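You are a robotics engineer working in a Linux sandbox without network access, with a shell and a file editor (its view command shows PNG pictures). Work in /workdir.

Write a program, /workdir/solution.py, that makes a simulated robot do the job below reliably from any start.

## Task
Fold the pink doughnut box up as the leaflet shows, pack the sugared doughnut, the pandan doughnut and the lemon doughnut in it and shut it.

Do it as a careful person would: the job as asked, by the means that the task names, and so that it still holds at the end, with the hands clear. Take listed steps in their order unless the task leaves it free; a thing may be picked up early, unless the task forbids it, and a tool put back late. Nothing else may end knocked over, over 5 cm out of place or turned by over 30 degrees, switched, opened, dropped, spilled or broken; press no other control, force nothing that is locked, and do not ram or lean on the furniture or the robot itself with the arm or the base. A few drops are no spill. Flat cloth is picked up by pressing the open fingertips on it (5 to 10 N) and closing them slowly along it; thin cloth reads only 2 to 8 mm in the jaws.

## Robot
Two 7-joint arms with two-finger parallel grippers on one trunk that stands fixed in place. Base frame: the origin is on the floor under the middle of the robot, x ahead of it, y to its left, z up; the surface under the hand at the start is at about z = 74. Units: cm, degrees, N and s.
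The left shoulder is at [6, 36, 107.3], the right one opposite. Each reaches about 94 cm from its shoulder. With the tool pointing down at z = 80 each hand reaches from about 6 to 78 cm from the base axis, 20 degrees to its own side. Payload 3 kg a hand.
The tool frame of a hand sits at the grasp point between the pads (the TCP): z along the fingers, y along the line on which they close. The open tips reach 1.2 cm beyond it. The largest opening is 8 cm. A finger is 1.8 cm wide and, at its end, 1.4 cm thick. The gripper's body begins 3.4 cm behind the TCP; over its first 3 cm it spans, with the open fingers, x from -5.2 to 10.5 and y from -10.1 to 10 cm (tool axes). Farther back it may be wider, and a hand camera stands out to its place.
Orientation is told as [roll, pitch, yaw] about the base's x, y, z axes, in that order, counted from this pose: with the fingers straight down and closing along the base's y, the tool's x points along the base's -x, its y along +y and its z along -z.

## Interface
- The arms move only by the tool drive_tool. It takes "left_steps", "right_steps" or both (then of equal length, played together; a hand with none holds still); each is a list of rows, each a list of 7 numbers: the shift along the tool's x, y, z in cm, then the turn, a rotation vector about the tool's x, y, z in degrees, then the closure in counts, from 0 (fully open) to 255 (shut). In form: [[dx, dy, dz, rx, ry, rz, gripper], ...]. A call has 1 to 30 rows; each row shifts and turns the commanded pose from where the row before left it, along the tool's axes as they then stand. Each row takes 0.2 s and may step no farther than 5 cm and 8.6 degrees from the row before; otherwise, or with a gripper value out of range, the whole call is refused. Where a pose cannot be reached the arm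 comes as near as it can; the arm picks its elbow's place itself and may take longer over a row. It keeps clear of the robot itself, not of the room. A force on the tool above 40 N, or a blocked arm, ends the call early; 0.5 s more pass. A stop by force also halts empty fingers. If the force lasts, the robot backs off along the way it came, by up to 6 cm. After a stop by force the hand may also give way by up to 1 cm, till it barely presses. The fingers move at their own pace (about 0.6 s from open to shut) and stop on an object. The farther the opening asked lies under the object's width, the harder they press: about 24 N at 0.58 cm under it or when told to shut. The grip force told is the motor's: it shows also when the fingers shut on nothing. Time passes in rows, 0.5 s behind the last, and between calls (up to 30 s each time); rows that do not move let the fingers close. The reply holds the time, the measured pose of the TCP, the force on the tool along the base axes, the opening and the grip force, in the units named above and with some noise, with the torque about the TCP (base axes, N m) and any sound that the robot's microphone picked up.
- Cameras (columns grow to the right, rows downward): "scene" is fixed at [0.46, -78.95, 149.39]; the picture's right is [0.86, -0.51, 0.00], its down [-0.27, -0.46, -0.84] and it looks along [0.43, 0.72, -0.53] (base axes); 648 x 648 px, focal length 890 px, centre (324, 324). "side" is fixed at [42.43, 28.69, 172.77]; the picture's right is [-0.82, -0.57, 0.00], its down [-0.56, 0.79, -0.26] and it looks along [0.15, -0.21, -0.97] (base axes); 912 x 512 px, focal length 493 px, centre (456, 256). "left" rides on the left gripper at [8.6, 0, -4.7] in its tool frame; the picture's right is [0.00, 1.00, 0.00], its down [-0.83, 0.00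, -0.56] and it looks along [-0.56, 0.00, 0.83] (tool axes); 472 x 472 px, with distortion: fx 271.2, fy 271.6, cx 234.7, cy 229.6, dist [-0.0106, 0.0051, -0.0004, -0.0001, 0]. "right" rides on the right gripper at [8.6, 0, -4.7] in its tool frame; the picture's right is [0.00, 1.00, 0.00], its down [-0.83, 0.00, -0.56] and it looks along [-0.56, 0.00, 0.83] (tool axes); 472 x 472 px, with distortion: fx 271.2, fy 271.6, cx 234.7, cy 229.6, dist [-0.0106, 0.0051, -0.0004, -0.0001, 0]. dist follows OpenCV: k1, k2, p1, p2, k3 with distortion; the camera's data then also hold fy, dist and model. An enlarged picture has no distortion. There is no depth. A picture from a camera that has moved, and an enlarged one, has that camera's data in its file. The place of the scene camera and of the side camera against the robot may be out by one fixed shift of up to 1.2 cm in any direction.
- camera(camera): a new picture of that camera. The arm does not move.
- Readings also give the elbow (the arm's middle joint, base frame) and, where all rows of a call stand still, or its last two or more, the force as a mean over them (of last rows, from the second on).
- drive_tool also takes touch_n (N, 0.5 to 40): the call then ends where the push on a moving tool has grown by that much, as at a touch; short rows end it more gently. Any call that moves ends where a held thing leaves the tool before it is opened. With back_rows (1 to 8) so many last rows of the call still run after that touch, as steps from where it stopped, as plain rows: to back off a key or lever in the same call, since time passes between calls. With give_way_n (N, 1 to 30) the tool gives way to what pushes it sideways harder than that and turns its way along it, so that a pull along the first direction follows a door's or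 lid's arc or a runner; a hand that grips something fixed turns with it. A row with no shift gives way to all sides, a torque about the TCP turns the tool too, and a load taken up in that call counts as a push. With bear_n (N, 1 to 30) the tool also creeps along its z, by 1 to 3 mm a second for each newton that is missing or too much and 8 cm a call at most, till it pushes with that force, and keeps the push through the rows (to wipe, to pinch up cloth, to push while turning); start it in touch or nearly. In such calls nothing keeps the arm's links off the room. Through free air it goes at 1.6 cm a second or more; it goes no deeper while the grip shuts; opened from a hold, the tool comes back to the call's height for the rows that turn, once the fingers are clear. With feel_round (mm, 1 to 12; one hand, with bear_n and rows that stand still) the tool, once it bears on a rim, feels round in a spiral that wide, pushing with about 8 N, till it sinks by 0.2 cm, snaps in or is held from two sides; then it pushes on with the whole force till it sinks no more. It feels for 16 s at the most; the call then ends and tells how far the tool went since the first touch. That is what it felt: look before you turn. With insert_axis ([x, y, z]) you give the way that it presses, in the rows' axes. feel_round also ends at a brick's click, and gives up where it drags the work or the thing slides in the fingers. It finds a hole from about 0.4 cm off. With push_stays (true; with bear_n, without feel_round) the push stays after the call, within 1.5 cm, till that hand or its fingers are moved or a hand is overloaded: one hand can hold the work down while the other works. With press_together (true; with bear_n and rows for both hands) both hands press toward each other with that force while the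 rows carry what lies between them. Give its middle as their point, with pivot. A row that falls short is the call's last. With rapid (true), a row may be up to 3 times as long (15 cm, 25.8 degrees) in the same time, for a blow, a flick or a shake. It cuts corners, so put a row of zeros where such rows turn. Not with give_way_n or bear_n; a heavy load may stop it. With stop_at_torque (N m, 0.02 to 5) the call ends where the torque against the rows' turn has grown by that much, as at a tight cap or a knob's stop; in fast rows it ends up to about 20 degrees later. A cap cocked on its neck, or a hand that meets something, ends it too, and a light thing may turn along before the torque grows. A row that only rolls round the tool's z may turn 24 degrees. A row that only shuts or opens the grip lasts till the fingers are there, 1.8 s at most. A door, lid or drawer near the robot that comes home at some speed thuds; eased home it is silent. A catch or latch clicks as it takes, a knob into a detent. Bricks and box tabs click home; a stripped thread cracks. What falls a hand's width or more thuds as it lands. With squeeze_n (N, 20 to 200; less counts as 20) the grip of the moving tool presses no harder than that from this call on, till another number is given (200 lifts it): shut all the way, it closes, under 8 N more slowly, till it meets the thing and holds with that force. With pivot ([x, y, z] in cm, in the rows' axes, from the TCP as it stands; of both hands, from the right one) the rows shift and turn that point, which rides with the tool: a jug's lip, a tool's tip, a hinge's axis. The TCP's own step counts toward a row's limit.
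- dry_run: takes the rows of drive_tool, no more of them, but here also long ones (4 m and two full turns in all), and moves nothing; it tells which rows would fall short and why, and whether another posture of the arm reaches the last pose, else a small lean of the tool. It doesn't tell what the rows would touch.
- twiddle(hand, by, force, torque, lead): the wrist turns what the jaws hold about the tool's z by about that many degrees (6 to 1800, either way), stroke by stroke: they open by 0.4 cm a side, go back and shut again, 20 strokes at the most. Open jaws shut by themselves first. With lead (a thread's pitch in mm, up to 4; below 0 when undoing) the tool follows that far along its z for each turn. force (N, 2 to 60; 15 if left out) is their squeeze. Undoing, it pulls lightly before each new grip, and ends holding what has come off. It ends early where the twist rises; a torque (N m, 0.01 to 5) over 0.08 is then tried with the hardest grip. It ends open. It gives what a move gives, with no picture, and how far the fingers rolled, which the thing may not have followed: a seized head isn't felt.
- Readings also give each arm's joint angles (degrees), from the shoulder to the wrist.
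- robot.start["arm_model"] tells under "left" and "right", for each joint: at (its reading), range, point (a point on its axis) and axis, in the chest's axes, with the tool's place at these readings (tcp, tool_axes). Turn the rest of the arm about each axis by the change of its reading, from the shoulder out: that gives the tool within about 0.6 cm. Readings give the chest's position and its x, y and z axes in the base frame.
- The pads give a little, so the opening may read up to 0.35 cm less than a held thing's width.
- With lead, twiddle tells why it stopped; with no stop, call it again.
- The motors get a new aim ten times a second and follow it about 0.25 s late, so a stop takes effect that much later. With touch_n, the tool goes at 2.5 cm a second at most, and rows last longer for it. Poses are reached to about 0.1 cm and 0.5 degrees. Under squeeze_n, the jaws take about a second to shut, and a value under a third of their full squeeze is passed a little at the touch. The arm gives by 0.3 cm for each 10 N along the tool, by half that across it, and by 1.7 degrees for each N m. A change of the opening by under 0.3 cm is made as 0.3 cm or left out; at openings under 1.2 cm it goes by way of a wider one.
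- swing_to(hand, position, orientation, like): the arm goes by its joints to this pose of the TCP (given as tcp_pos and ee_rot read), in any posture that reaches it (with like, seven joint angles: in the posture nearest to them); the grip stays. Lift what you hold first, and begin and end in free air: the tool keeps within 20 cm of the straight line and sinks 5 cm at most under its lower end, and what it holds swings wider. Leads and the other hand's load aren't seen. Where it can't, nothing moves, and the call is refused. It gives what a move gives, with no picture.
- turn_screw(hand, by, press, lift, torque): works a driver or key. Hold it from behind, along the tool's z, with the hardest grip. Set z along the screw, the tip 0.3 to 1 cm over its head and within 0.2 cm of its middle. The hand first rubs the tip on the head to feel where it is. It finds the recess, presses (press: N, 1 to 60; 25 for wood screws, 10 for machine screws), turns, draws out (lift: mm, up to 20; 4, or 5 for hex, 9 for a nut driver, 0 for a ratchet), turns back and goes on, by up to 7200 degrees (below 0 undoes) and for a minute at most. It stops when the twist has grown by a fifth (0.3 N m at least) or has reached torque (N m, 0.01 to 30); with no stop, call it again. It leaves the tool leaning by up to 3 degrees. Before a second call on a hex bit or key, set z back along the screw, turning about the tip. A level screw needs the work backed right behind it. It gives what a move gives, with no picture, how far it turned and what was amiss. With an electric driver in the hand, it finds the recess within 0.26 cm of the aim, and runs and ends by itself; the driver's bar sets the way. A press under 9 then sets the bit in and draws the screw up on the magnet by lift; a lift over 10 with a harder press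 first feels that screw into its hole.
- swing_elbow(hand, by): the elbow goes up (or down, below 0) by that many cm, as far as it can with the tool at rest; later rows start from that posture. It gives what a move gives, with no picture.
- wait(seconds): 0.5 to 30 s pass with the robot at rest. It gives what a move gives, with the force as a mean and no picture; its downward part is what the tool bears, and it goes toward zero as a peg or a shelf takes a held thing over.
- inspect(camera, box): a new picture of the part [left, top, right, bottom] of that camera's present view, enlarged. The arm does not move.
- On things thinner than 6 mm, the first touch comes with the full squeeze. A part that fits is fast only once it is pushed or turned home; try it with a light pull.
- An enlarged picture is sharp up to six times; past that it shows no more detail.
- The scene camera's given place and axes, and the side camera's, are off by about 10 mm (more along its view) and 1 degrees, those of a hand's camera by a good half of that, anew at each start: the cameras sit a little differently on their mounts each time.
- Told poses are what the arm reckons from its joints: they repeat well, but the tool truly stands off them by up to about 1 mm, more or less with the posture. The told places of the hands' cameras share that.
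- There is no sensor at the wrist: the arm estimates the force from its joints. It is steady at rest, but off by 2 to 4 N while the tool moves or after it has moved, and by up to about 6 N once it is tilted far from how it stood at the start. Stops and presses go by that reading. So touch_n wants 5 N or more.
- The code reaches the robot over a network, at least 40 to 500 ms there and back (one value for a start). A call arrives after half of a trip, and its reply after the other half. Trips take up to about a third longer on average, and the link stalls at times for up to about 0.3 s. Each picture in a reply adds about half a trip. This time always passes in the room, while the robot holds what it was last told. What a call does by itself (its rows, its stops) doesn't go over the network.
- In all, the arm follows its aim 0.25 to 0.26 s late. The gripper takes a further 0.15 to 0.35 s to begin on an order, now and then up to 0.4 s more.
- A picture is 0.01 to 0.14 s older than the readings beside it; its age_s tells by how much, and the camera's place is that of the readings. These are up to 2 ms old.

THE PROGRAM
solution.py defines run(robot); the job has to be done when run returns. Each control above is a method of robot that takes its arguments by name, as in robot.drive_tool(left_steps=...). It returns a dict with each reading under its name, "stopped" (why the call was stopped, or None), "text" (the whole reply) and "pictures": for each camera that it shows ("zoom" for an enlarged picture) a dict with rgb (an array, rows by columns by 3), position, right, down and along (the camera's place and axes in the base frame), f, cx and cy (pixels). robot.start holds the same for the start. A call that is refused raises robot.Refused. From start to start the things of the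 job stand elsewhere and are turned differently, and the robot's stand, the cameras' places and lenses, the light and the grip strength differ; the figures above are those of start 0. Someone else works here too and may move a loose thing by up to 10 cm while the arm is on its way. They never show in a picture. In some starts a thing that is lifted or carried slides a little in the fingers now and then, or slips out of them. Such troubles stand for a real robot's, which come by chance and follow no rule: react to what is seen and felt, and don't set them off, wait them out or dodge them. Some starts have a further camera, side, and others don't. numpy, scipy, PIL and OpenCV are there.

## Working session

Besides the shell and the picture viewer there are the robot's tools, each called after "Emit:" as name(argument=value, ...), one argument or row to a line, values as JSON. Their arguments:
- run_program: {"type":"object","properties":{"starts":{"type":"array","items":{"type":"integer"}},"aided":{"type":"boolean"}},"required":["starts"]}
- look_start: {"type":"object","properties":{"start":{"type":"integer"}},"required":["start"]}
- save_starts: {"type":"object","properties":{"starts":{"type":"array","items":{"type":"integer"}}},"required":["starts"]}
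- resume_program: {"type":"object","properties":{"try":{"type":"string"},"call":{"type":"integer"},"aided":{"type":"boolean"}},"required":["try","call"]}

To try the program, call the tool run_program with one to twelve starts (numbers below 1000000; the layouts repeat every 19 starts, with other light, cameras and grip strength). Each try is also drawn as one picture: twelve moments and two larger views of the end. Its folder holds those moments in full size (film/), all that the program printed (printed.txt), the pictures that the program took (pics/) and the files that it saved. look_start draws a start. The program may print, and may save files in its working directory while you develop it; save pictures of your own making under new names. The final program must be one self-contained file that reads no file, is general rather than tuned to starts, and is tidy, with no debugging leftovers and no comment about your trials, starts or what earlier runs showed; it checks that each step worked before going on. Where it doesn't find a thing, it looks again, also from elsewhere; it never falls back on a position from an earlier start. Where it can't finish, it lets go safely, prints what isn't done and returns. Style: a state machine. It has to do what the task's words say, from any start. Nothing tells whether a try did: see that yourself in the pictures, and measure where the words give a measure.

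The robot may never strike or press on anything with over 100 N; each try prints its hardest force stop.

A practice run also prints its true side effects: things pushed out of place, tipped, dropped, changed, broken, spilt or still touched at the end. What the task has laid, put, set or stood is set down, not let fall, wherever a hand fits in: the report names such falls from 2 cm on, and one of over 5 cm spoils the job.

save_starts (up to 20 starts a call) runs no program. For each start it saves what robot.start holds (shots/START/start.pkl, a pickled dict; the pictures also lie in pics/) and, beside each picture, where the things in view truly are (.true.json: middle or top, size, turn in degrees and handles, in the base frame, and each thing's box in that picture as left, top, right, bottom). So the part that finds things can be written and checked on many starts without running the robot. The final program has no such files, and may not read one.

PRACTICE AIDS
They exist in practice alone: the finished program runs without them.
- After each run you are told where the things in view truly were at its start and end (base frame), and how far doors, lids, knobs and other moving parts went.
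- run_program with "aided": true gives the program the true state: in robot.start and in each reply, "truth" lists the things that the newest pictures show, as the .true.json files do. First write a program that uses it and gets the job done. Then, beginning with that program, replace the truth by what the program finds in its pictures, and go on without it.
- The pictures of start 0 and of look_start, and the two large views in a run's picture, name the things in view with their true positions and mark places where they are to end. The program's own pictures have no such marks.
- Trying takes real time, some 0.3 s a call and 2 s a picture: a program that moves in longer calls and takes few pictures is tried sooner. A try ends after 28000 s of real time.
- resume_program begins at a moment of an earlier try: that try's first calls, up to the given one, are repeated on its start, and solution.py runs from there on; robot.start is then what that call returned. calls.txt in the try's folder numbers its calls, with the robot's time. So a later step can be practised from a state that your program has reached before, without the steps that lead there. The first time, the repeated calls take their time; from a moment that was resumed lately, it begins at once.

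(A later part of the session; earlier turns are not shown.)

```bash
cd /workdir; grep -E '^      |!' $(ls -d runs/* | tail -1)/log.txt | cut -c1-150
```

```text
       start b=81.7 f=89.7 o=90.4 t=61.6 i=117.9 bE=90.0 z=4.05 w=0.94 Fz=2 heard=0 R=[1.9 1.1 6.3] yaw=0.0
       clamp 10.4 4 0 b=81.8 f=89.7 o=90.4 t=61.2 i=118.4 bE=90.0 z=4.07 w=0.86 Fz=2 heard=0 R=[ 5.7 -1.2  7.7] yaw=0.0
       released b=81.8 f=89.7 o=90.4 t=61.0 i=118.7 bE=89.9 z=4.06 w=0.86 Fz=3 heard=0 R=[-1.4  0.3 -0.6] yaw=0.0
       behind b=81.8 f=89.7 o=90.4 t=60.8 i=118.8 bE=90.0 z=4.06 w=0.86 Fz=2 heard=0 R=[ 1.   1.3 -0.2] yaw=0.0
       push 9.2 b=81.8 f=89.7 o=90.4 t=60.8 i=118.8 bE=90.0 z=4.06 w=0.86 Fz=5 heard=0 R=[3.2 4.5 0.5] yaw=-2.0
       push 8.8 b=81.8 f=89.7 o=90.4 t=60.8 i=118.8 bE=90.0 z=4.06 w=0.86 Fz=4 heard=0 R=[5.1 6.3 1.5] yaw=-2.0
       push 8.4 b=81.8 f=89.7 o=90.4 t=60.8 i=118.9 bE=90.0 z=4.06 w=0.90 Fz=5 heard=0 R=[4.5 6.8 0.5] yaw=-3.0
       push 8.0 b=81.9 f=89.7 o=90.4 t=60.7 i=118.9 bE=90.0 z=4.06 w=0.94 Fz=5 heard=0 R=[ 5.6  7.8 -0.1] yaw=-4.0
       push 7.6 b=81.9 f=89.7 o=90.4 t=60.7 i=118.9 bE=90.0 z=4.06 w=0.94 Fz=5 heard=0 R=[ 6.1  7.2 -0.9] yaw=-5.0
       clamp 10.4 4 0.9 b=82.0 f=89.7 o=90.4 t=60.7 i=118.9 bE=90.0 z=4.07 w=0.94 Fz=6 heard=0 R=[ 6.1  6.5 -1.1] yaw=-5.0
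       clamp 10.4 3 0.9 b=82.3 f=89.7 o=90.4 t=61.1 i=118.5 bE=90.0 z=4.06 w=0.97 Fz=31 heard=0 R=[ 4.3  7.  -0.5] yaw=-5.0
       wait 2 b=83.9 f=89.7 o=90.3 t=61.7 i=118.0 bE=89.9 z=4.05 w=0.97 Fz=30 heard=0 R=[ 4.4  5.  -0.4] yaw=-5.0
       wait 3 b=84.8 f=89.7 o=90.3 t=62.8 i=117.0 bE=89.9 z=4.04 w=0.97 Fz=29 heard=0 R=[ 4.2  4.9 -0.3] yaw=-5.0
```

```bash
cd /workdir; ls; wc -l src/*.py; cat build.sh; nproc; free -g
```

```text
__pycache__
build.sh
clear.py
fake.py
lg
lib0.py
lib1.py
mont.py
ortho.py
pics
rect.py
runs
shots
solution.py
src
src_old
start0
v
w
   25 src/aided.py
  186 src/core.py
   56 src/dev.py
   29 src/exp.py
  355 src/job.py
  330 src/moves.py
  330 src/steps.py
 1311 total
#!/bin/bash
cd /workdir/src && cat "$@" > ../solution.py && python3 -m py_compile ../solution.py
2
               total        used        free      shared  buff/cache   available
Mem:               3           0           3           0           0           3
Swap:              0           0           0
```

```bash
cd /workdir; cat src/core.py
```

```text
import re
import numpy as np
import cv2
from collections import Counter, namedtuple
from contextlib import suppress
from scipy.optimize import least_squares
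from scipy.spatial.transform import Rotation

# ---------------------------------------------------------------- geometry
UP = np.array([0., 0., 1.])
DOWNWARD = np.diag([-1., 1., -1.])
SIDE = {'left': -1, 'right': 1}
OTHER = {'left': 'right', 'right': 'left'}
Pose = namedtuple('Pose', 'p R width', defaults=[None])


class Trouble(Exception):
    """A step did not work."""


def sin(a):
    return np.sin(np.radians(a))


def cos(a):
    return np.cos(np.radians(a))


def unit(v):
    v = np.asarray(v, float)
    return v / np.linalg.norm(v)


def about(axis, angle):
    return Rotation.from_rotvec(unit(axis) * np.radians(angle)).as_matrix()


def wrap(a):
    return (a + 180) % 360 - 180


def ramp(a, *knots):
    """Interpolates between knots given as a0, value0, a1, value1, ..."""
    return float(np.interp(a, knots[0::2], knots[1::2]))


def raised(pose, by):
    return pose._replace(p=pose.p + UP * by)


def turned(pose, axis, angle, centre):
    Q = about(axis, angle)
    return Pose(centre + Q @ (pose.p - centre), Q @ pose.R, pose.width)


class Frame:
    """A level frame that stands on the table."""

    def __init__(self, origin, yaw):
        self.o, self.yaw, self.R = np.array(origin, float), float(yaw), about(UP, yaw)

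    def world(self, p):
        return self.o + np.asarray(p, float) @ self.R.T

    def local(self, p):
        return (np.asarray(p, float) - self.o) @ self.R

    def child(self, x, y, yaw=0):
        return Frame(self.world([x, y, 0]), self.yaw + yaw)

    def pose(self, p, camera, lean=0, toward=None, at=(0, 0, 0), width=None):
        """The tool pose that has its point `at` on p. Upright, the hand has its camera on the
        bearing `camera`; from there it leans by `lean` to the bearing `toward`."""
        toward = camera if toward is None else toward
        R = self.R @ about([-sin(toward), cos(toward), 0], lean) @ about(UP, camera - 180) @ DOWNWARD
        return Pose(self.world(p) - R @ np.asarray(at, float), R, width)


class End:
    """The box's frame as the hand that works at one end has it: x points out of that end, y to the lid."""

    def __init__(self, box, hand):
        self.box, self.hand, self.other, self.k = box, hand, OTHER[hand], SIDE[hand]

    def bearing(self, b):
        return b if self.k > 0 else 180 - b

    def pose(self, p, camera, lean=0, toward=None, at=(0, 0, 0), width=None):
        toward = camera if toward is None else toward
        return self.box.pose([self.k * p[0], p[1], p[2]], self.bearing(camera), lean, self.bearing(toward),
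                             (at[0], self.k * at[1], at[2]), width)


# ---------------------------------------------------------------- motion
class Hands:
    """Drives both tools through poses in the base frame and keeps track of their aims."""

    def __init__(self, robot):
        self.robot, self.reply, self.heard = robot, robot.start, 0
        self.closure = {h: self.counts(self.width(h)) for h in SIDE}
        self.aim = {h: self.pose(h) for h in SIDE}

    @staticmethod
    def counts(width):
        return int(round(255 * (1 - np.clip(width, 0, 8) / 8)))

    def pose(self, hand):
        R = Rotation.from_euler('xyz', self.reply[hand + '_ee_rot'], degrees=True).as_matrix()
        return Pose(np.array(self.reply[hand + '_tcp_pos'], float), R @ DOWNWARD)

    def force(self, hand):
        return np.array(self.reply[hand + '_wrist_force'], float)

    def width(self, hand):
        return float(self.reply[hand + '_grip_width'])

    def cut(self, ways, step, turn):
        """Cuts the ways into poses one row apart, in step with each other."""
        legs = max(len(w) for w in ways.values())
        ways = {h: [self.aim[h]] + list(w) + [w[-1]] * (legs - len(w)) for h, w in ways.items()}
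        poses = {h: [] for h in ways}
        for i in range(legs):
            shift = {h: w[i + 1].p - w[i].p for h, w in ways.items()}
            spin = {h: Rotation.from_matrix(w[i].R.T @ w[i + 1].R).as_rotvec() for h, w in ways.items()}
            n = max(max(np.linalg.norm(shift[h]) / step, np.degrees(np.linalg.norm(spin[h])) / turn) for h in ways)
            n = max(1, int(np.ceil(n - 1e-6)))
            for h, w in ways.items():
                poses[h] += [Pose(w[i].p + shift[h] * k / n, w[i].R @ Rotation.from_rotvec(spin[h] * k / n).as_matrix(),
                                  w[i + 1].width) for k in range(1, n + 1)]
        return poses

    def rows(self, hand, poses):
        rows, last, closure = [], self.aim[hand], self.closure[hand]
        for pose in poses:
            closure = closure if pose.width is None else self.counts(pose.width)
            spin = Rotation.from_matrix(last.R.T @ pose.R).as_rotvec(degrees=True)
            rows.append([*map(float, last.R.T @ (pose.p - last.p)), *map(float, spin), closure])
            last = pose
        return rows

    def move(self, ways, step=4.5, turn=8.):
        """Follows the ways. If card springs out of the jaws or jolts the hand, which ends a call,
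        the rest is driven anew."""
        poses, jolts = self.cut(ways, step, turn), 0
        while any(poses.values()):
            rows = {h: self.rows(h, p[:30]) for h, p in poses.items()}
            self.note(self.robot.drive_tool(**{h + '_steps': r for h, r in rows.items()}))
            stopped, short = self.reply['stopped'], 'short' in self.reply['text']
            done = int(re.search(r'row (\d+)', stopped).group(1)) if stopped and 'row ' in stopped else 30
            for h, r in rows.items():
                self.closure[h], self.aim[h] = r[:done][-1][6], poses[h][:done][-1]._replace(width=None)
            poses = {h: p[done:] for h, p in poses.items()}
            if stopped or short:
                meant, self.aim = self.aim, {h: self.pose(h) for h in SIDE}
                jolts += self.jolted(meant)
                if short or jolts > 3 or not ('held thing' in stopped or self.jolted(meant)):
                    raise Trouble(stopped or 'a pose is out of reach')
                poses = self.cut({h: [meant[h]] + poses.get(h, []) for h in SIDE}, step, turn)

    def note(self, reply):
        self.reply = reply
        self.heard += reply['text'].count('click')

    def jolted(self, meant):
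        """Tells a brief jolt, after which both hands are still about where they should be, from an obstacle."""
        force = re.search(r'limit at (\d+) N', self.reply['stopped'] or '')
        return bool(force) and int(force.group(1)) < 44 and all(
            np.linalg.norm(self.pose(h).p - meant[h].p) < 1.6 for h in SIDE)

    def go(self, hand, *poses, **options):
        self.move({hand: poses}, **options)

    def shifted(self, hand, by, width=None):
        return Pose(self.aim[hand].p + np.asarray(by, float), self.aim[hand].R, width)

    def wait(self, seconds):
        for start in np.arange(0, seconds, 30):
            self.note(self.robot.wait(seconds=float(min(30, seconds - start))))

    def press(self, hand, pose, force):
        """Comes down on the pose from just above it and bears on with about that force."""
        self.go(hand, raised(pose, .8))
        idle = self.force(hand)[2]
        self.go(hand, raised(pose, -force / 45), step=.3)
        missing = force - (self.force(hand)[2] - idle)
        self.go(hand, self.shifted(hand, -UP * np.clip(missing / 35, -.3, .4)), step=.15)
```

```bash
cd /workdir; cat src/moves.py
```

```text
# ---------------------------------------------------------------- hand movements on the card
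TIP, FLANK, FINGER = 1.25, .88, 1.38    # a fingertip: its reach past the TCP, half its width, its thickness


def underside(r, a):
    """The point at radius r on the outer face of a panel that stands at angle a, in its hinge's frame."""
    return [r * cos(a) + HALF * sin(a), 0, HALF + r * sin(a) - HALF * cos(a)]


def pusher(hinge, reach, a, lean, overlap):
    """Shut fingers behind a panel of that reach: its edge lies on their flank, later their tip on its face."""
    if a < 90 - lean:
        return hinge.pose(underside(reach, a), 0, lean, at=(-FLANK, 0, TIP - overlap), width=0)
    return hinge.pose(underside(reach - overlap, a), 0, lean, at=(-FLANK, 0, TIP), width=0)


def presser(box, x, y, bearing, height=0.):
    """Open fingers with the lower edges of their tips at that height over the flat card."""
    return box.pose([x, y, 2 * HALF + height], bearing, 25, at=(FLANK, 0, TIP), width=8)


class Lift:
    """Walks the shut fingertips down the cut edge of a flat panel, corner by corner, till it lies on their flank."""
    STEP = .55
    YAW, ROLL = np.degrees(np.arcsin([.2 / FINGER, STEP / 2 / FINGER]))

    def __init__(self, hinge, reach, leaned=1.8):
        self.hinge, self.reach, self.leaned, self.push = hinge, reach, leaned, 0.

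    def corner(self, k, x, z, yaw, roll, lean=0, up=0):
        return self.hinge.pose([x, k * FINGER, z], yaw, np.hypot(roll, lean), np.degrees(np.arctan2(-roll, lean)),
                               at=(-FLANK, -k * FINGER, TIP - up), width=0)

    def ready(self):
        return self.corner(1, self.reach + 1.2, 2.5, self.YAW, 0)

    def feel_edge(self, H, hand):
        """Finds the table, then slides along just over it till the card's edge pushes back."""
        def skim(x, z):
            H.go(hand, self.corner(1, x, z, self.YAW, 0), step=.15)
            return H.pose(hand).p[2] - H.aim[hand].p[2], H.force(hand) @ self.hinge.R[:, 0]
        H.go(hand, self.corner(1, self.reach + 1.2, .4, self.YAW, 0), step=.4)
        table = np.clip(skim(self.reach + 1.2, -.25)[0] - .25, -.15, .15)
        skim(self.reach + 1.2, table + .1)
        lag, idle = skim(self.reach + .6, table + .03)
        for self.push in np.arange(-.15, 1.3, .15):
            if skim(self.reach - self.push, table + .03 - np.clip(lag, -.1, .1))[1] > idle + 5:
                break

    def walk(self, H, hand):
        self.feel_edge(H, hand)
        near, top = self.reach - self.push, self.STEP + .2
        self.push += .15
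        H.go(hand, self.corner(1, near - .05, top, self.YAW, self.ROLL), self.corner(1, near - .1, top, 0, self.ROLL),
             self.corner(-1, near - .15, .2, -self.YAW, self.ROLL), step=.2, turn=3)

    def at(self, height, ease=0., overlap=STEP):
        x = np.sqrt(self.reach ** 2 - height ** 2) - self.push + ease
        k = ramp(height, .7, 1, 1.4, 0)
        return self.corner(-1, x, height + .2, -self.YAW * k, self.ROLL * k,
                           ramp(height, .6, 0, self.leaned, 27), overlap)


HEIGHTS = (.8, 1, 1.2, 1.4, 1.6, 1.8, 2.2, 2.8, 3.4, 4, 5, 6, 7, 8.5, 10)


def lift_front(H, hand, hinge):
    """Raises the flat front wall and lets it down to where it rests."""
    lift = Lift(hinge, 6.5)
    H.go(hand, raised(lift.ready(), 3), lift.ready())
    lift.walk(H, hand)
    H.go(hand, *[lift.at(6.5 * sin(a), ramp(a, 25, 0, 45, .5), ramp(a, 25, .55, 60, 1.3))
                    for a in (6, 7.5, *range(9, 20, 2), 22, 25, 28, 31, *range(35, 61, 5))])
    H.go(hand, *[pusher(hinge, 6.5, a, 27, 1) for a in (50, 40, 30, 20)], step=1)


def crease_front(H, hand, hinge, first):
    """Bends the front wall far over and holds it there, so that it springs back to upright."""
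    def way(a):
        return pusher(hinge, 6.5, a, ramp(a, 70, 27, 120, 15), 1.3)
    H.go(hand, *map(way, [*range(first, 148, 5), 150]), step=1)
    H.wait(60)
    H.go(hand, *map(way, range(145, 59, -10)), step=1.5)
    H.go(hand, H.shifted(hand, 5 * UP))


def fold_back(H, box, angle):
    """Raises back wall, lid and tuck flap as one sheet, and creases the back wall's hinge."""
    reach = 23.35

    def hinge(a):
        return box.child(ramp(a, 66, 4.5, 100, -1), 5.65, 90)

    def rising(a):
        return pusher(hinge(a), reach - ramp(a, 30, .6, 70, .2), a, 27, ramp(a, 35, .55, 55, 1.2, 64, 1.2, 75, 3))

    def way(a):
        radius = ramp(a, 95, 20, 110, 17, 120, 12, 128, 8, 134, 5.5)
        return pusher(hinge(a), reach, a, ramp(a, 120, 27, 140, 18), reach - radius)
    first = int(np.clip(angle - 10, 5, 80))
    if angle < 8:
        lift, first = Lift(hinge(0), reach), 30
        H.go('left', raised(lift.ready(), 20), raised(lift.ready(), 8), lift.ready())
        lift.walk(H, 'left')
        H.go('left', *map(lift.at, HEIGHTS))
    else:
        beyond = pusher(hinge(first), reach + 2.5, first, 27, .5)
        H.go('left', raised(beyond, 24 - reach * sin(first)), beyond, rising(first))
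    H.go('left', *map(rising, [*range(first, 75, 5), 75]), step=1.5)
    H.go('left', *map(way, [*range(80, 96, 5), *range(100, 121, 4), *range(122, 151, 2)]), step=1.5)
    H.wait(60)
    H.go('left', *map(way, [*range(146, 99, -4), 90, 80, 70]), step=2.5)
    H.go('left', raised(way(70), 12))


def front_grip(E, firm, y=-5.7, z=0., width=0):
    """On the front wall: in its middle to tow the box, or near the other end to hold it firmly."""
    x, height, lean = (-5.5, 4.7, 20) if firm else (0, 4.2, 0)
    return E.pose([x, y, height + z], 180, lean, width=width)


def pinch_front(H, E, firm):
    """The hand of the other end takes the front wall; for a firm hold it then presses it down."""
    z = .35 * firm
    H.go(E.other, front_grip(E, firm, -7.5, 5, 7), front_grip(E, firm, -7.2, z, 7), front_grip(E, firm, z=z, width=5),
         front_grip(E, firm, z=z), step=1.5)
    H.go(E.other, front_grip(E, firm, z=z), front_grip(E, firm), step=.2)
    if not .1 < H.width(E.other) < .7:
        raise Trouble('the front wall is not in the jaws')


def side_grip(E, y=-3.1, z=0., width=0):
    return E.pose([-10.5, y, 5.2 + z], -90, 30, width=width)


def pinch_side(H, E):
    """The hand of the other end takes the finished side wall there and presses it down."""
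    H.go(E.other, side_grip(E, z=1.8, width=4.5), side_grip(E, z=.3, width=4.5), side_grip(E, z=.3), step=1.5)
    H.go(E.other, side_grip(E, z=.3), side_grip(E), step=.2)
    if not .5 < H.width(E.other) < 1.3:
        raise Trouble('the side wall is not in the jaws')


def rim_press(E, height=0.):
    return E.pose([-10.95, 0, 6.77 + height], 180, 38, at=(.7 - FLANK, 0, TIP), width=8)


def fold_front_ear(H, E):
    """The back of one open finger sweeps the ear far in and holds it there."""
    def way(e):
        touch = np.array([10.5, -5.65]) + 3.4 * np.array([cos(e), sin(e)]) + HALF * np.array([sin(e), -cos(e)])
        return E.pose([*touch, 3.7], -90, at=(-FLANK * np.clip(cos(e) * 3, -1, 1), ramp(e, 0, 4.7, 20, 6.2), 0), width=8)
    H.go(E.hand, E.pose([26, -8, 22], -90, width=8), raised(way(-35), 5))
    H.go(E.hand, way(-35), step=2)
    H.go(E.hand, *map(way, range(-20, 151, 10)), step=1)
    H.wait(20)
    H.go(E.hand, *map(way, range(140, 49, -10)), step=1.5)
    H.go(E.hand, E.pose([26, -5, 12], -90, width=8))


def level(E, x, y, z, width=0):
    """A hand that lies almost level and points in from the end, under the lid's wing."""
    return E.pose([x, y, z], 180, 69, 0, width=width)


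def lay_hand(H, E, y, width):
    H.go(E.hand, E.pose([26, 0, 16], -90, width=width), E.pose([26, 4, 12], -135, 35, 0), level(E, 21, y, 6, width))


def stand_hand(H, E):
    H.go(E.hand, E.pose([26, 0, 12], -135, 35, 0), E.pose([28, 0, 16], -90))


def fold_back_ear(H, E):
    """The rear finger draws the ear forward. The open jaws keep the hand's camera in front of the lid's wing."""
    def way(e):
        r, w = 4.4 / cos(e) if e < 10 else ramp(e, 10, 4.4, 60, 3.9, 120, 2.8), ramp(e, 35, 6, 85, 2.2, 100, 0)
        touch = np.array([10.5, 5.65]) + r * np.array([cos(e), -sin(e)]) + HALF * np.array([sin(e), cos(e)])
        return E.pose([*touch, 4.1], 180, 69, 0, at=(FLANK, w / 2 + ramp(e, 70, 0, 110, FINGER), TIP), width=w)
    lay_hand(H, E, 6.5, 6)
    H.go(E.hand, way(-40), step=1.5)
    H.go(E.hand, *map(way, [*range(-30, 91, 10), *range(95, 156, 5)]), step=1)
    H.wait(20)
    H.go(E.hand, *map(way, range(145, 104, -10)), level(E, 13, 1.5, 3.9), level(E, 21, 1, 6), step=1.5)
    stand_hand(H, E)


def erect_back(H, E):
    """Pushes the sagging back wall upright, so that its ear lies where the side wall will wrap it."""
    lay_hand(H, E, 10, 0)
    H.go(E.hand, level(E, 18, 11.5, 4.1, 3), level(E, 10, 11.5, 4.1, 3), step=2)
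    H.go(E.hand, level(E, 10, 8.3, 4.1, 3), step=.5)
    H.go(E.hand, level(E, 10, 10.5, 4.1, 3), level(E, 18, 10.5, 4.1), level(E, 21, 10, 6), step=2)
    stand_hand(H, E)


def lift_flap(H, E):
    """Raises the flat side flap and lets it down to where it rests."""
    reach, hinge = 13.58, E.box.child(E.k * 10.82, 0, E.bearing(0))
    lift = Lift(hinge, reach, 4.5)
    H.go(E.hand, raised(lift.ready(), 12), lift.ready())
    lift.walk(H, E.hand)
    H.go(E.hand, *map(lift.at, HEIGHTS[:-3]))
    H.go(E.hand, *[pusher(hinge, reach - ramp(a, 30, .6, 70, .2), a, 27, ramp(a, 35, .55, 55, 1.2))
                   for a in range(30, 71, 5)], step=1.5)
    H.wait(15)
    H.go(E.hand, *[pusher(hinge, reach, a, 27, 1.5) for a in range(60, 29, -10)], step=1.5)
    H.go(E.hand, E.pose([27, 0, 8], 0, 20), E.pose([30, 0, 12], -90, width=8))


def roll_flap(H, E):
    """One open finger stands the flap up and rolls its inner wall over the ears; then the jaws clamp
    the double wall and push its tabs down into their slots."""
    def pose(x, z, lean=0, at=(0, 0, 0), width=8):
        return turned(E.pose([x, -.8, z], -90, lean, 0, at, width), E.box.R[:, 0], 8, E.box.world([0, -.8, z]))

    def rising(a):
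        x, _, z = underside(13.4, a)
        return pose(10.82 + x, z, ramp(a, 30, 0, 60, 20), (0, 4 + FINGER, TIP - 1.6))

    def rolling(a, width=8):
        x, _, z = underside(ramp(a, 110, 4.6, 180, 4, 210, 3.4), a)
        return pose(10.35 + x, ramp(a, 180, 7, 230, 6.55) + z, ramp(a, 130, 20, 200, 0),
                    (0, width / 2 + ramp(a, 150, FINGER, 190, 0), TIP), width)

    def clamp(x, z, width):
        H.go(E.hand, pose(x, z, width=width), step=.4)
        H.wait(.5)
    H.go(E.hand, pose(25.5, 6.6, 0, (0, 4 + FINGER, TIP - 1.6)), rising(29), step=2)
    H.go(E.hand, *map(rising, range(35, 86, 5)), step=1)
    H.go(E.hand, *map(rolling, range(110, 201, 10)), step=1)
    H.go(E.hand, *[rolling(200, w) for w in (7.5, 7, 6.5, 6, 5.5, 5, 4.5, 4.1)], step=1)
    for stage in ((9.05, 4, 3.8), (9.6, 3.8, 2.6), (10.1, 3.9, 1.5), (10.4, 4, 0)):
        clamp(*stage)
    jammed = H.width(E.hand) > 1.3
    if not jammed:
        for stage in ((10.4, 4, .9), (10.4, 3, .9), (10.4, 3, 2.2)):
            clamp(*stage)
    H.go(E.hand, H.shifted(E.hand, 0, 3), pose(10.4, 9, width=3), E.pose([24, -3, 14], -90))
    if jammed:
        raise Trouble('the inner wall does not lie against the outer one')


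def fold_wing(H, E):
    """The jaws come in level, bend the wing far in and squeeze it toward the lid."""
    def way(e):
        r = ramp(e, 60, 4.3, 120, 3.4)
        w = min(6.5, r * sin(e) + .3 + ramp(e, 110, 2.8, 156, 0)) if e > 90 else ramp(e, 30, 2, 70, 6.5)
        touch = [9.7 + r * cos(e) + HALF * sin(e), 5.9 - r * sin(e) + HALF * cos(e), 13.2]
        return E.pose(touch, 180, 80, 0, at=(FLANK, -w / 2 - ramp(e, 70, FINGER, 110, 0), TIP), width=w)
    H.go(E.hand, E.pose([28, 0, 18], -90, width=2), E.pose([26, 5, 17], -135, 40, 0), E.pose([21, 10.5, 13.4], 180, 80, 0))
    H.go(E.hand, way(-30), step=1.5)
    H.go(E.hand, *map(way, [*range(-20, 131, 10), 138, 146, 156]), step=1)
    H.wait(20)
    H.go(E.hand, *map(way, (140, 120, 100, 80)), step=1.5)
    H.go(E.hand, E.pose([21, 4, 13.4], 180, 80, 0), E.pose([26, 0, 17], -135, 40, 0), E.pose([28, 0, 18], -90))


def along(a):
    """The direction, in the box's frame, of a lid or tuck flap that has turned by a from upright."""
    return np.array([0, -sin(a), cos(a)])


def fold_tuck(H, E, lid, tuck):
    """Pinches the tuck flap and turns it far over while the lid bends back, which leaves the box wide open."""
    def way(angles, r=4.7, width=0):
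        p = np.array([4, 5.85, 6.63]) + 10.95 * along(angles[0]) + r * along(sum(angles))
        return E.pose(p, 0, sum(angles), -90, width=width)
    first, bent = np.array([lid, tuck]), np.array([-68, 130])
    H.go(E.hand, way(first, 13, 7))
    H.go(E.hand, way(first, 4.7, 7), way(first), step=1.5)
    H.wait(.5)
    if not .1 < H.width(E.hand) < .7:
        raise Trouble('the tuck flap is not in the jaws')
    H.go(E.hand, *map(way, np.linspace(first, bent, 21)), step=1, turn=5)
    H.wait(20)
    H.go(E.hand, *map(way, np.linspace(bent, .6 * bent, 8)), step=1)
    H.go(E.hand, way(.6 * bent, 4.7, 5))
    H.go(E.hand, way(.6 * bent, 12, 5), E.pose([20, -2, 32], -45))


def shut_lid(H, E, lid, tuck):
    """One finger brings the lid over while the other bends the tuck flap in behind the front wall;
    then the first presses the lid home."""
    width, last, hinge = 5., 68, np.array([-3, 5.55, 6.63])

    def straddle(a, off=0):
        t = ramp(a, min(lid, -10), tuck, 0, 95, 30, 114, 56, 114, last, 104)
        touch = hinge + 10.95 * along(a) + 3 * along(a + t) + (HALF + off) * along(a + t - 90)
        depth = HALF - (touch - hinge) @ along(a - 90)
        lean = max(-5, a - np.degrees(np.arccos(min(1, depth / width))))
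        at = (0, width / 2 + ramp(a + t - lean, 75, FINGER, 105, 0), TIP)
        return E.pose(touch, 0, lean, -90, at, width), lean

    pose, leaned = straddle(last)
    radius = np.hypot(*(E.box.local(pose.p + pose.R @ [0, -E.k * width / 2, TIP]) - hinge)[1:])

    def press(a):
        touch = hinge + (radius + ramp(a, last, 0, 90, 1)) * along(a) + HALF * along(a - 90)
        return E.pose(touch, 0, ramp(a, last, leaned, 78, 2, 88, -5), -90, (0, -width / 2, TIP), width)
    H.go(E.hand, raised(straddle(lid, 2)[0], 8), straddle(lid, 1.5)[0])
    angles = [*np.arange(lid, 30, 4), *range(32, 46, 3), *range(48, last + 1, 2)]
    H.go(E.hand, *[straddle(a)[0] for a in angles if a >= lid], step=.7)
    H.go(E.hand, *map(press, (70, 72, 74, 76, 78, 82, 86, 88, 90, 92)), step=.5)
    H.wait(30)
    H.go(E.hand, raised(press(92), 1.5), step=.3)
    H.go(E.hand, raised(press(92), 14))


# ---------------------------------------------------------------- hand movements on the doughnuts
def holds_doughnut(H):
    """A light grip's force reads unevenly, so it is read up to three times."""
    for _ in range(3):
        if H.reply['right_grip_force'] > .55:
            return True
        H.wait(.5)
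    return False


def grip_doughnut(H, pose):
    """Narrows the jaws, a millimetre more at each go, till they just bear on the soft doughnut."""
    for width in (5.25, 5.15, 5.05, 4.95, 4.85):
        H.go('right', pose._replace(width=5.75))
        H.go('right', *[pose._replace(width=width)] * 3)
        H.wait(.5)
        if H.reply['right_grip_force'] > .8:
            return
    raise Trouble('there is no doughnut in the jaws')
```

```bash
cd /workdir; cat src/job.py
```

```text
# ---------------------------------------------------------------- the job
# What has to stay off the serving board in each place: (half length, front, back) in the box's frame.
FLAT_ZONE = ((25.5, -7, 7), (16.5, -8, 29))
FLAP_ZONE = ((27.5, -8.5, 8.5),)
BOX_ZONE = ((15, -6, 12),)
RIGHT_SHOULDER = (6, -36)
ATTEMPTS = 5
DOUGHNUTS = ('sugared', 'pandan', 'lemon')
Place = namedtuple('Place', 'x y z lean')    # for a doughnut in the box: where the TCP lets go, and how the hand leans
PLACES = (Place(0, 1.6, 3.85, 8), Place(-4.15, -1.9, 3.7, 0), Place(4.15, -1.9, 3.7, 0))


def clearance(box, zone, points):
    x, y, _ = box.local(points).T
    return min(np.hypot(np.maximum(abs(x) - half, 0), y - np.clip(y, front, back)).min() for half, front, back in zone)


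def apart(a, b):
    """How far the card of a box moves between two frames."""
    return np.linalg.norm(a.o - b.o) + abs(wrap(a.yaw - b.yaw)) / 4


class Job:
    """The state machine. A state acts, looks at what came of it and names the next state, or raises Trouble."""

    def __init__(self, robot):
        self.robot, self.H = robot, Hands(robot)
        self.eyes = Eyes(robot, self.H)
        self.grip, self.failures = None, Counter()

    @property
    def box(self):
        return self.eyes.box

    def run(self, state=('survey',)):
        while state:
            try:
                if self.failures[state]:
                    self.recover()
                state = getattr(self, state[0])(*state[1:])
            except (Trouble, self.robot.Refused) as trouble:
                self.failures[state] += 1
                print(f'{" ".join(state)}: {trouble}')
                if self.failures[state] >= ATTEMPTS:
                    return self.give_up(state)
        print('The box is folded, packed and shut.')

    def recover(self):
        self.withdraw()
        if self.box:
            self.eyes.look(*self.eyes.loose)

    def give_up(self, state):
        try:
            self.withdraw()
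        except (Trouble, self.robot.Refused) as trouble:
            print(f'The hands are not clear: {trouble}')
        print(f'Not done: {" ".join(state)} and all that comes after it.')

    # ------------------------------------------------------------ hands to and from the box
    def lookout(self, hand):
        """High over that end of the box, with the camera looking along it."""
        return End(Frame(self.box.o, -90), hand).pose([21, 0, 35], 0, width=8)

    def post(self, *hands):
        """Sends free hands up to their lookouts."""
        H = self.H
        H.move({h: [Pose(np.r_[H.aim[h].p[:2], max(H.aim[h].p[2], TABLE + 28)], H.aim[h].R), self.lookout(h)]
                for h in hands})

    def release(self):
        if self.grip:
            H, (kind, hand), self.grip = self.H, self.grip, None
            H.go(hand, H.shifted(hand, 0, max(3.5, H.width(hand))))
            H.go(hand, H.shifted(hand, 6 * UP - (4 if kind == 'side' else 0) * self.box.R[:, 1]))
            self.post(hand)

    def withdraw(self):
        """Takes both hands away from wherever they are; one that is hemmed in gets a second turn."""
        H, waiting = self.H, sorted(SIDE, key=lambda h: bool(self.grip) and h == self.grip[1])
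        self.grip = None
        for hand in waiting:
            pinching = .1 < H.width(hand) < 2 and H.reply[hand + '_grip_force'] > 5
            if self.box and H.aim[hand].p[2] < TABLE + 27:
                with suppress(Trouble):
                    H.go(hand, H.shifted(hand, 0, 3.5 if pinching else None))
                    H.go(hand, H.shifted(hand, -8 * H.aim[hand].R[:, 2]), step=2)
        for hand in 2 * waiting if self.box else ():
            with suppress(Trouble):
                H.go(hand, H.shifted(hand, max(0, TABLE + 28 - H.aim[hand].p[2]) * UP + [0, -6 * SIDE[hand], 0]),
                     self.lookout(hand))
                waiting = [h for h in waiting if h != hand]
            if not waiting:
                break

    def approach(self, hand, way):
        """Brings a hand near along way(box), and again if the box has been moved in the meantime."""
        for _ in range(4):
            box = self.box
            self.H.go(hand, *way(box))
            self.eyes.look()
            if apart(box, self.box) < 1.2:
                return
            self.post(hand)
        raise Trouble('the box does not stay in its place')

    def hold(self, kind, hand):
        """Has the other hand hold the box, in one of four ways, for work at this hand's end."""
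        H, holder = self.H, OTHER[hand]
        if self.grip != (kind, holder):
            self.release()
            if kind == 'rim':
                self.approach(holder, lambda box: [rim_press(End(box, hand), z) for z in (16, 3)])
                H.press(holder, rim_press(End(self.box, hand)), 22)
            elif kind == 'side':
                self.approach(holder, lambda box: [side_grip(End(box, hand), *yz, 4.5) for yz in ((-10, 19), (-6, 5))])
                pinch_side(H, End(self.box, hand))
            else:
                self.approach(holder, lambda box: [front_grip(End(box, hand), kind == 'front', -7.5, z, 7) for z in (22, 6)])
                pinch_front(H, End(self.box, hand), kind == 'front')
                self.eyes.angles['front'] = 90
            self.grip = kind, holder
            self.eyes.look()
        return End(self.box, hand)

    def tow(self, x, y, yaw, zone):
        """Tows the box by its front wall to the first place left of (x, y) that it can reach clear of the board."""
        start, doughnuts = self.box, list(self.eyes.doughnuts.values())
        needed = min(7.7, clearance(start, zone, doughnuts) - .2)
        yaw = start.yaw + wrap(yaw - start.yaw)
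        for y in np.arange(y, y + 30, .5):
            goal, turn = Frame([x, y, TABLE], yaw), Frame([min(x, start.o[0]), y, TABLE], start.yaw)
            passed = [Frame(a.o + k * (b.o - a.o), a.yaw + k * (b.yaw - a.yaw))
                      for a, b in ((start, turn), (turn, goal)) for k in np.linspace(0, 1, 15)]
            if clearance(goal, zone, doughnuts) > 7.7 and all(clearance(f, zone, doughnuts) > needed for f in passed):
                break
        if apart(start, goal) > 3:
            self.hold('tow', 'right')
            self.H.go('left', *[front_grip(End(f, 'right'), False) for f in (turn, goal)], step=1.5, turn=5)
            self.eyes.box = goal
            self.release()
            self.eyes.look()
            if apart(self.box, goal) > 3:
                raise Trouble('the box has not come along')

    def verify(self, least, **expected):
        """Looks at the panels that were just folded."""
        self.eyes.angles.update(expected)
        self.eyes.look(*expected)
        for panel in expected:
            if self.eyes.angles[panel] < least:
                raise Trouble(f'the panel "{panel}" stands at {self.eyes.angles[panel]:.0f} degrees')

    # ------------------------------------------------------------ doughnuts
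    def seek(self, name):
        """Looks for a doughnut from over its last place, then from farther round."""
        H, eyes = self.H, self.eyes
        last, box = eyes.doughnuts[name][:2], self.box.o[:2]
        for x, y in (last - [8, 0], box - [6, 6], box - [8, 22], last - [14, 12], last - [-2, 12], box - [16, 0]):
            H.go('right', raised(H.aim['right'], max(0, TABLE + 26 - H.aim['right'].p[2])),
                 Pose(np.array([np.clip(x, 30, 62), min(y, 18), TABLE + 28]), DOWNWARD, 7.5))
            if name in eyes.find_doughnuts():
                return
        raise Trouble(f'the {name} doughnut is nowhere to be seen')

    def free_place(self):
        """The first place in the box that no doughnut lies on."""
        inside = [self.box.local(p) for name, p in self.eyes.doughnuts.items() if self.eyes.packed(name)]
        return max(PLACES, key=lambda place: min([4.6] + [np.hypot(*(p[:2] - place[:2])) for p in inside]))

    def grip_bearing(self, name):
        """The hand's turn that keeps its fingers off the other doughnuts and its body off the box."""
        spot, others = self.eyes.doughnuts[name], [p for n, p in self.eyes.doughnuts.items() if n != name]

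        def room(turn):
            across = np.outer([-1, 1], [-sin(turn), cos(turn), 0])
            fingers = min(np.hypot(*(spot + 4.5 * a - p)[:2]) for a in across for p in others) - 3.4
            return min(.5, fingers, clearance(self.box, ((11, -6, 12),), spot + 10 * across) - 3)
        return max((0, 20, -20, 40, -40, 60, -60, 80), key=room) - 90

    def take(self, name, lean):
        H, eyes = self.H, self.eyes

        def over(height, back=0):
            return Frame(eyes.doughnuts[name], bearing).pose([0, -back, height], -90, lean)
        for height, back in ((12, 4), (6, 1)):
            for _ in range(3):
                spot, bearing = eyes.doughnuts[name], self.grip_bearing(name)
                H.go('right', over(height, back))
                if name not in eyes.find_doughnuts():
                    raise Trouble(f'the {name} doughnut is no longer in its place')
                if np.linalg.norm(eyes.doughnuts[name] - spot) < 2:
                    break
        H.go('right', over(4), over(.8), step=2)
        grip_doughnut(H, over(.8))
        H.go('right', over(5), step=1.5)

    def put(self, name, place):
        H, eyes = self.H, self.eyes
        x, y, z, lean = place

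        def over(y, z, width=None, x=x):
            return self.box.pose([x, y, z], -90, lean, width=width)

        def carry(*poses, step):
            H.go('right', *poses, step=step)
            if not holds_doughnut(H):
                raise Trouble(f'the {name} doughnut has slipped out of the fingers')
        carry(over(-4, 7.5, x=23), step=2.5)
        eyes.look()
        carry(over(-4, 11.5, x=22), over(-4, 11.5), step=2.5)
        eyes.look()
        front = min(y, -.5)
        H.go('right', over(front, 11), over(front, z + 2), over(min(y, .5), z + .5), over(y, z), step=1)
        H.go('right', *[over(y, z, 5.8)] * 3)
        eyes.doughnuts[name] = self.box.world([x, y, 1.35])
        H.go('right', over(min(y, .5), z + 1), over(front, z + 4), over(front, 14, 7.5), step=2)
        H.go('right', self.box.pose([x, -3, 24], -90, width=8))
        if name not in eyes.find_doughnuts() or not eyes.packed(name):
            raise Trouble(f'the {name} doughnut is not in the box')

    # ------------------------------------------------------------ the states
    def survey(self):
        H, eyes = self.H, self.eyes
        for y in (0, 14, -14):
            H.move({h: [Pose(np.array([33, 10 + y - 18 * SIDE[h], TABLE + 38]), DOWNWARD, 8)] for h in SIDE})
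            views = eyes.views()
            if eyes.find_blank(views):
                break
        else:
            raise Trouble('the flat box is nowhere to be seen')
        middle = Frame(self.box.world([0, 5, 0]), -90)
        H.move({h: [End(middle, h).pose([16, -8, 25], -45)] for h in SIDE})
        views += eyes.views()
        self.post(*SIDE)
        eyes.study(views + eyes.views())
        return 'front_wall',

    def front_wall(self):
        H, angle = self.H, self.eyes.angles['front']
        hand = 'right' if np.hypot(*(self.box.world([0, -20, 0])[:2] - RIGHT_SHOULDER)) < 78 else 'left'
        holder, k, bearing = OTHER[hand], SIDE[hand], 90 + 45 * SIDE[hand]
        self.approach(holder, lambda box: [presser(box, -2.5 * k, 3.8, bearing, z) for z in (20, 4)])
        box, hinge = self.box, self.box.child(3 * k, -5.65, -90)
        aside = Frame(box.world([0, -14, 0]), np.clip(box.yaw, -120, -60))
        way_in = [Pose(aside.world(p), hinge.pose([0, 0, 0], 0).R, 0) for p in ([24 * k, 2, 22], [14 * k, -2, 11])]
        first = 25 if angle < 10 else int(angle) - 10
        if angle < 10:
            H.press(holder, presser(box, -2.5 * k, 3.8, bearing), 18)
            H.go(hand, *way_in)
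            lift_front(H, hand, hinge)
        H.go(holder, H.shifted(holder, 2 * UP), presser(box, -4 * k, 9.5, bearing, 1.5))
        H.press(holder, presser(box, -4 * k, 9.5, bearing), 18)
        if angle >= 10:
            H.go(hand, *way_in, pusher(hinge, 9, min(first, 45), 27, 1.3))
        crease_front(H, hand, hinge, first)
        H.go(hand, *way_in[::-1])
        self.post(*SIDE)
        self.verify(72, front=84)
        return 'turn_blank',

    def turn_blank(self):
        self.tow(self.eyes.far - 37, 16, -45, FLAT_ZONE)
        return 'back_wall',

    def back_wall(self):
        H = self.H
        self.approach('right', lambda box: [presser(box, 20, 0, 0, z) for z in (22, 4)])
        H.press('right', presser(self.box, 20, 0, 0), 20)
        fold_back(H, self.box, self.eyes.angles['back'])
        self.post(*SIDE)
        self.verify(76, back=86)
        return 'square_blank',

    def square_blank(self):
        self.tow(min(51, self.eyes.far - 24), 20, -90, FLAP_ZONE)
        return 'ears', 'right'

    def ears(self, hand):
        E, angles = self.hold('front', hand), self.eyes.angles
        if angles[hand + ' front ear'] < 65:
            fold_front_ear(self.H, E)
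        if angles[hand + ' back ear'] < 65:
            fold_back_ear(self.H, E)
        self.post(hand)
        self.verify(65, **{hand + ' front ear': 88, hand + ' back ear': 85})
        return ('ears', 'left') if hand == 'right' else ('raise_flap', 'left')

    def raise_flap(self, hand):
        E = self.hold('front', hand)
        if hand == 'left':
            erect_back(self.H, E)
        lift_flap(self.H, E)
        self.post(hand)
        self.verify(22, **{hand + ' outer': 35})
        return 'side_wall', hand

    def side_wall(self, hand):
        E, heard = self.hold('front', hand), self.H.heard
        self.H.go(hand, E.pose([30, 0, 24], -45), E.pose([30, 0, 12], -90))
        roll_flap(self.H, E)
        self.post(hand)
        self.eyes.angles.update({hand + ' ' + p: 90 for p in ('top', 'inner', 'front ear', 'back ear')}, back=90)
        self.verify(80, **{hand + ' outer': 90})
        if self.H.heard == heard and not self.failures['side_wall', hand]:    # tabs that are home already stay silent
            raise Trouble('the tabs have not clicked home')
        return ('raise_flap', 'right') if hand == 'left' else ('bring_near',)

    def bring_near(self):
        if self.box.o[1] > 24:
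            self.tow(min(50, self.eyes.far - 24), 20, -90, BOX_ZONE)
        return 'wing', 'right'

    def wing(self, hand):
        fold_wing(self.H, self.hold('front' if hand == 'right' else 'side', hand))
        self.post(hand)
        self.verify(84, **{hand + ' wing': 92})
        return ('wing', 'left') if hand == 'right' else ('tuck',)

    def tuck(self):
        angles = self.eyes.angles
        fold_tuck(self.H, self.hold('side', 'left'), angles['lid'], angles['tuck'])
        self.post('left')
        angles.update(lid=-38, tuck=77)
        self.release()
        self.eyes.look('lid', 'tuck')
        if angles['tuck'] < 62 or angles['lid'] > -24:
            raise Trouble('the tuck flap is not creased or the lid is not wide open')
        return 'pack', DOUGHNUTS[0]

    def pack(self, name):
        H, eyes = self.H, self.eyes
        self.seek(name)
        if not eyes.packed(name):
            place = self.free_place()
            self.take(name, place.lean)
            self.put(name, place)
        return ('shut',) if name == DOUGHNUTS[-1] else ('pack', DOUGHNUTS[DOUGHNUTS.index(name) + 1])

    def shut(self):
        self.post('right')
        self.eyes.look('lid', 'tuck')
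        angles = self.eyes.angles
        shut_lid(self.H, self.hold('rim', 'left'), angles['lid'], angles['tuck'])
        self.post('left')
        angles.update(lid=90, tuck=90)
        self.release()
        self.H.wait(20)
        self.verify(85, lid=90)


def run(robot):
    Job(robot).run()
```

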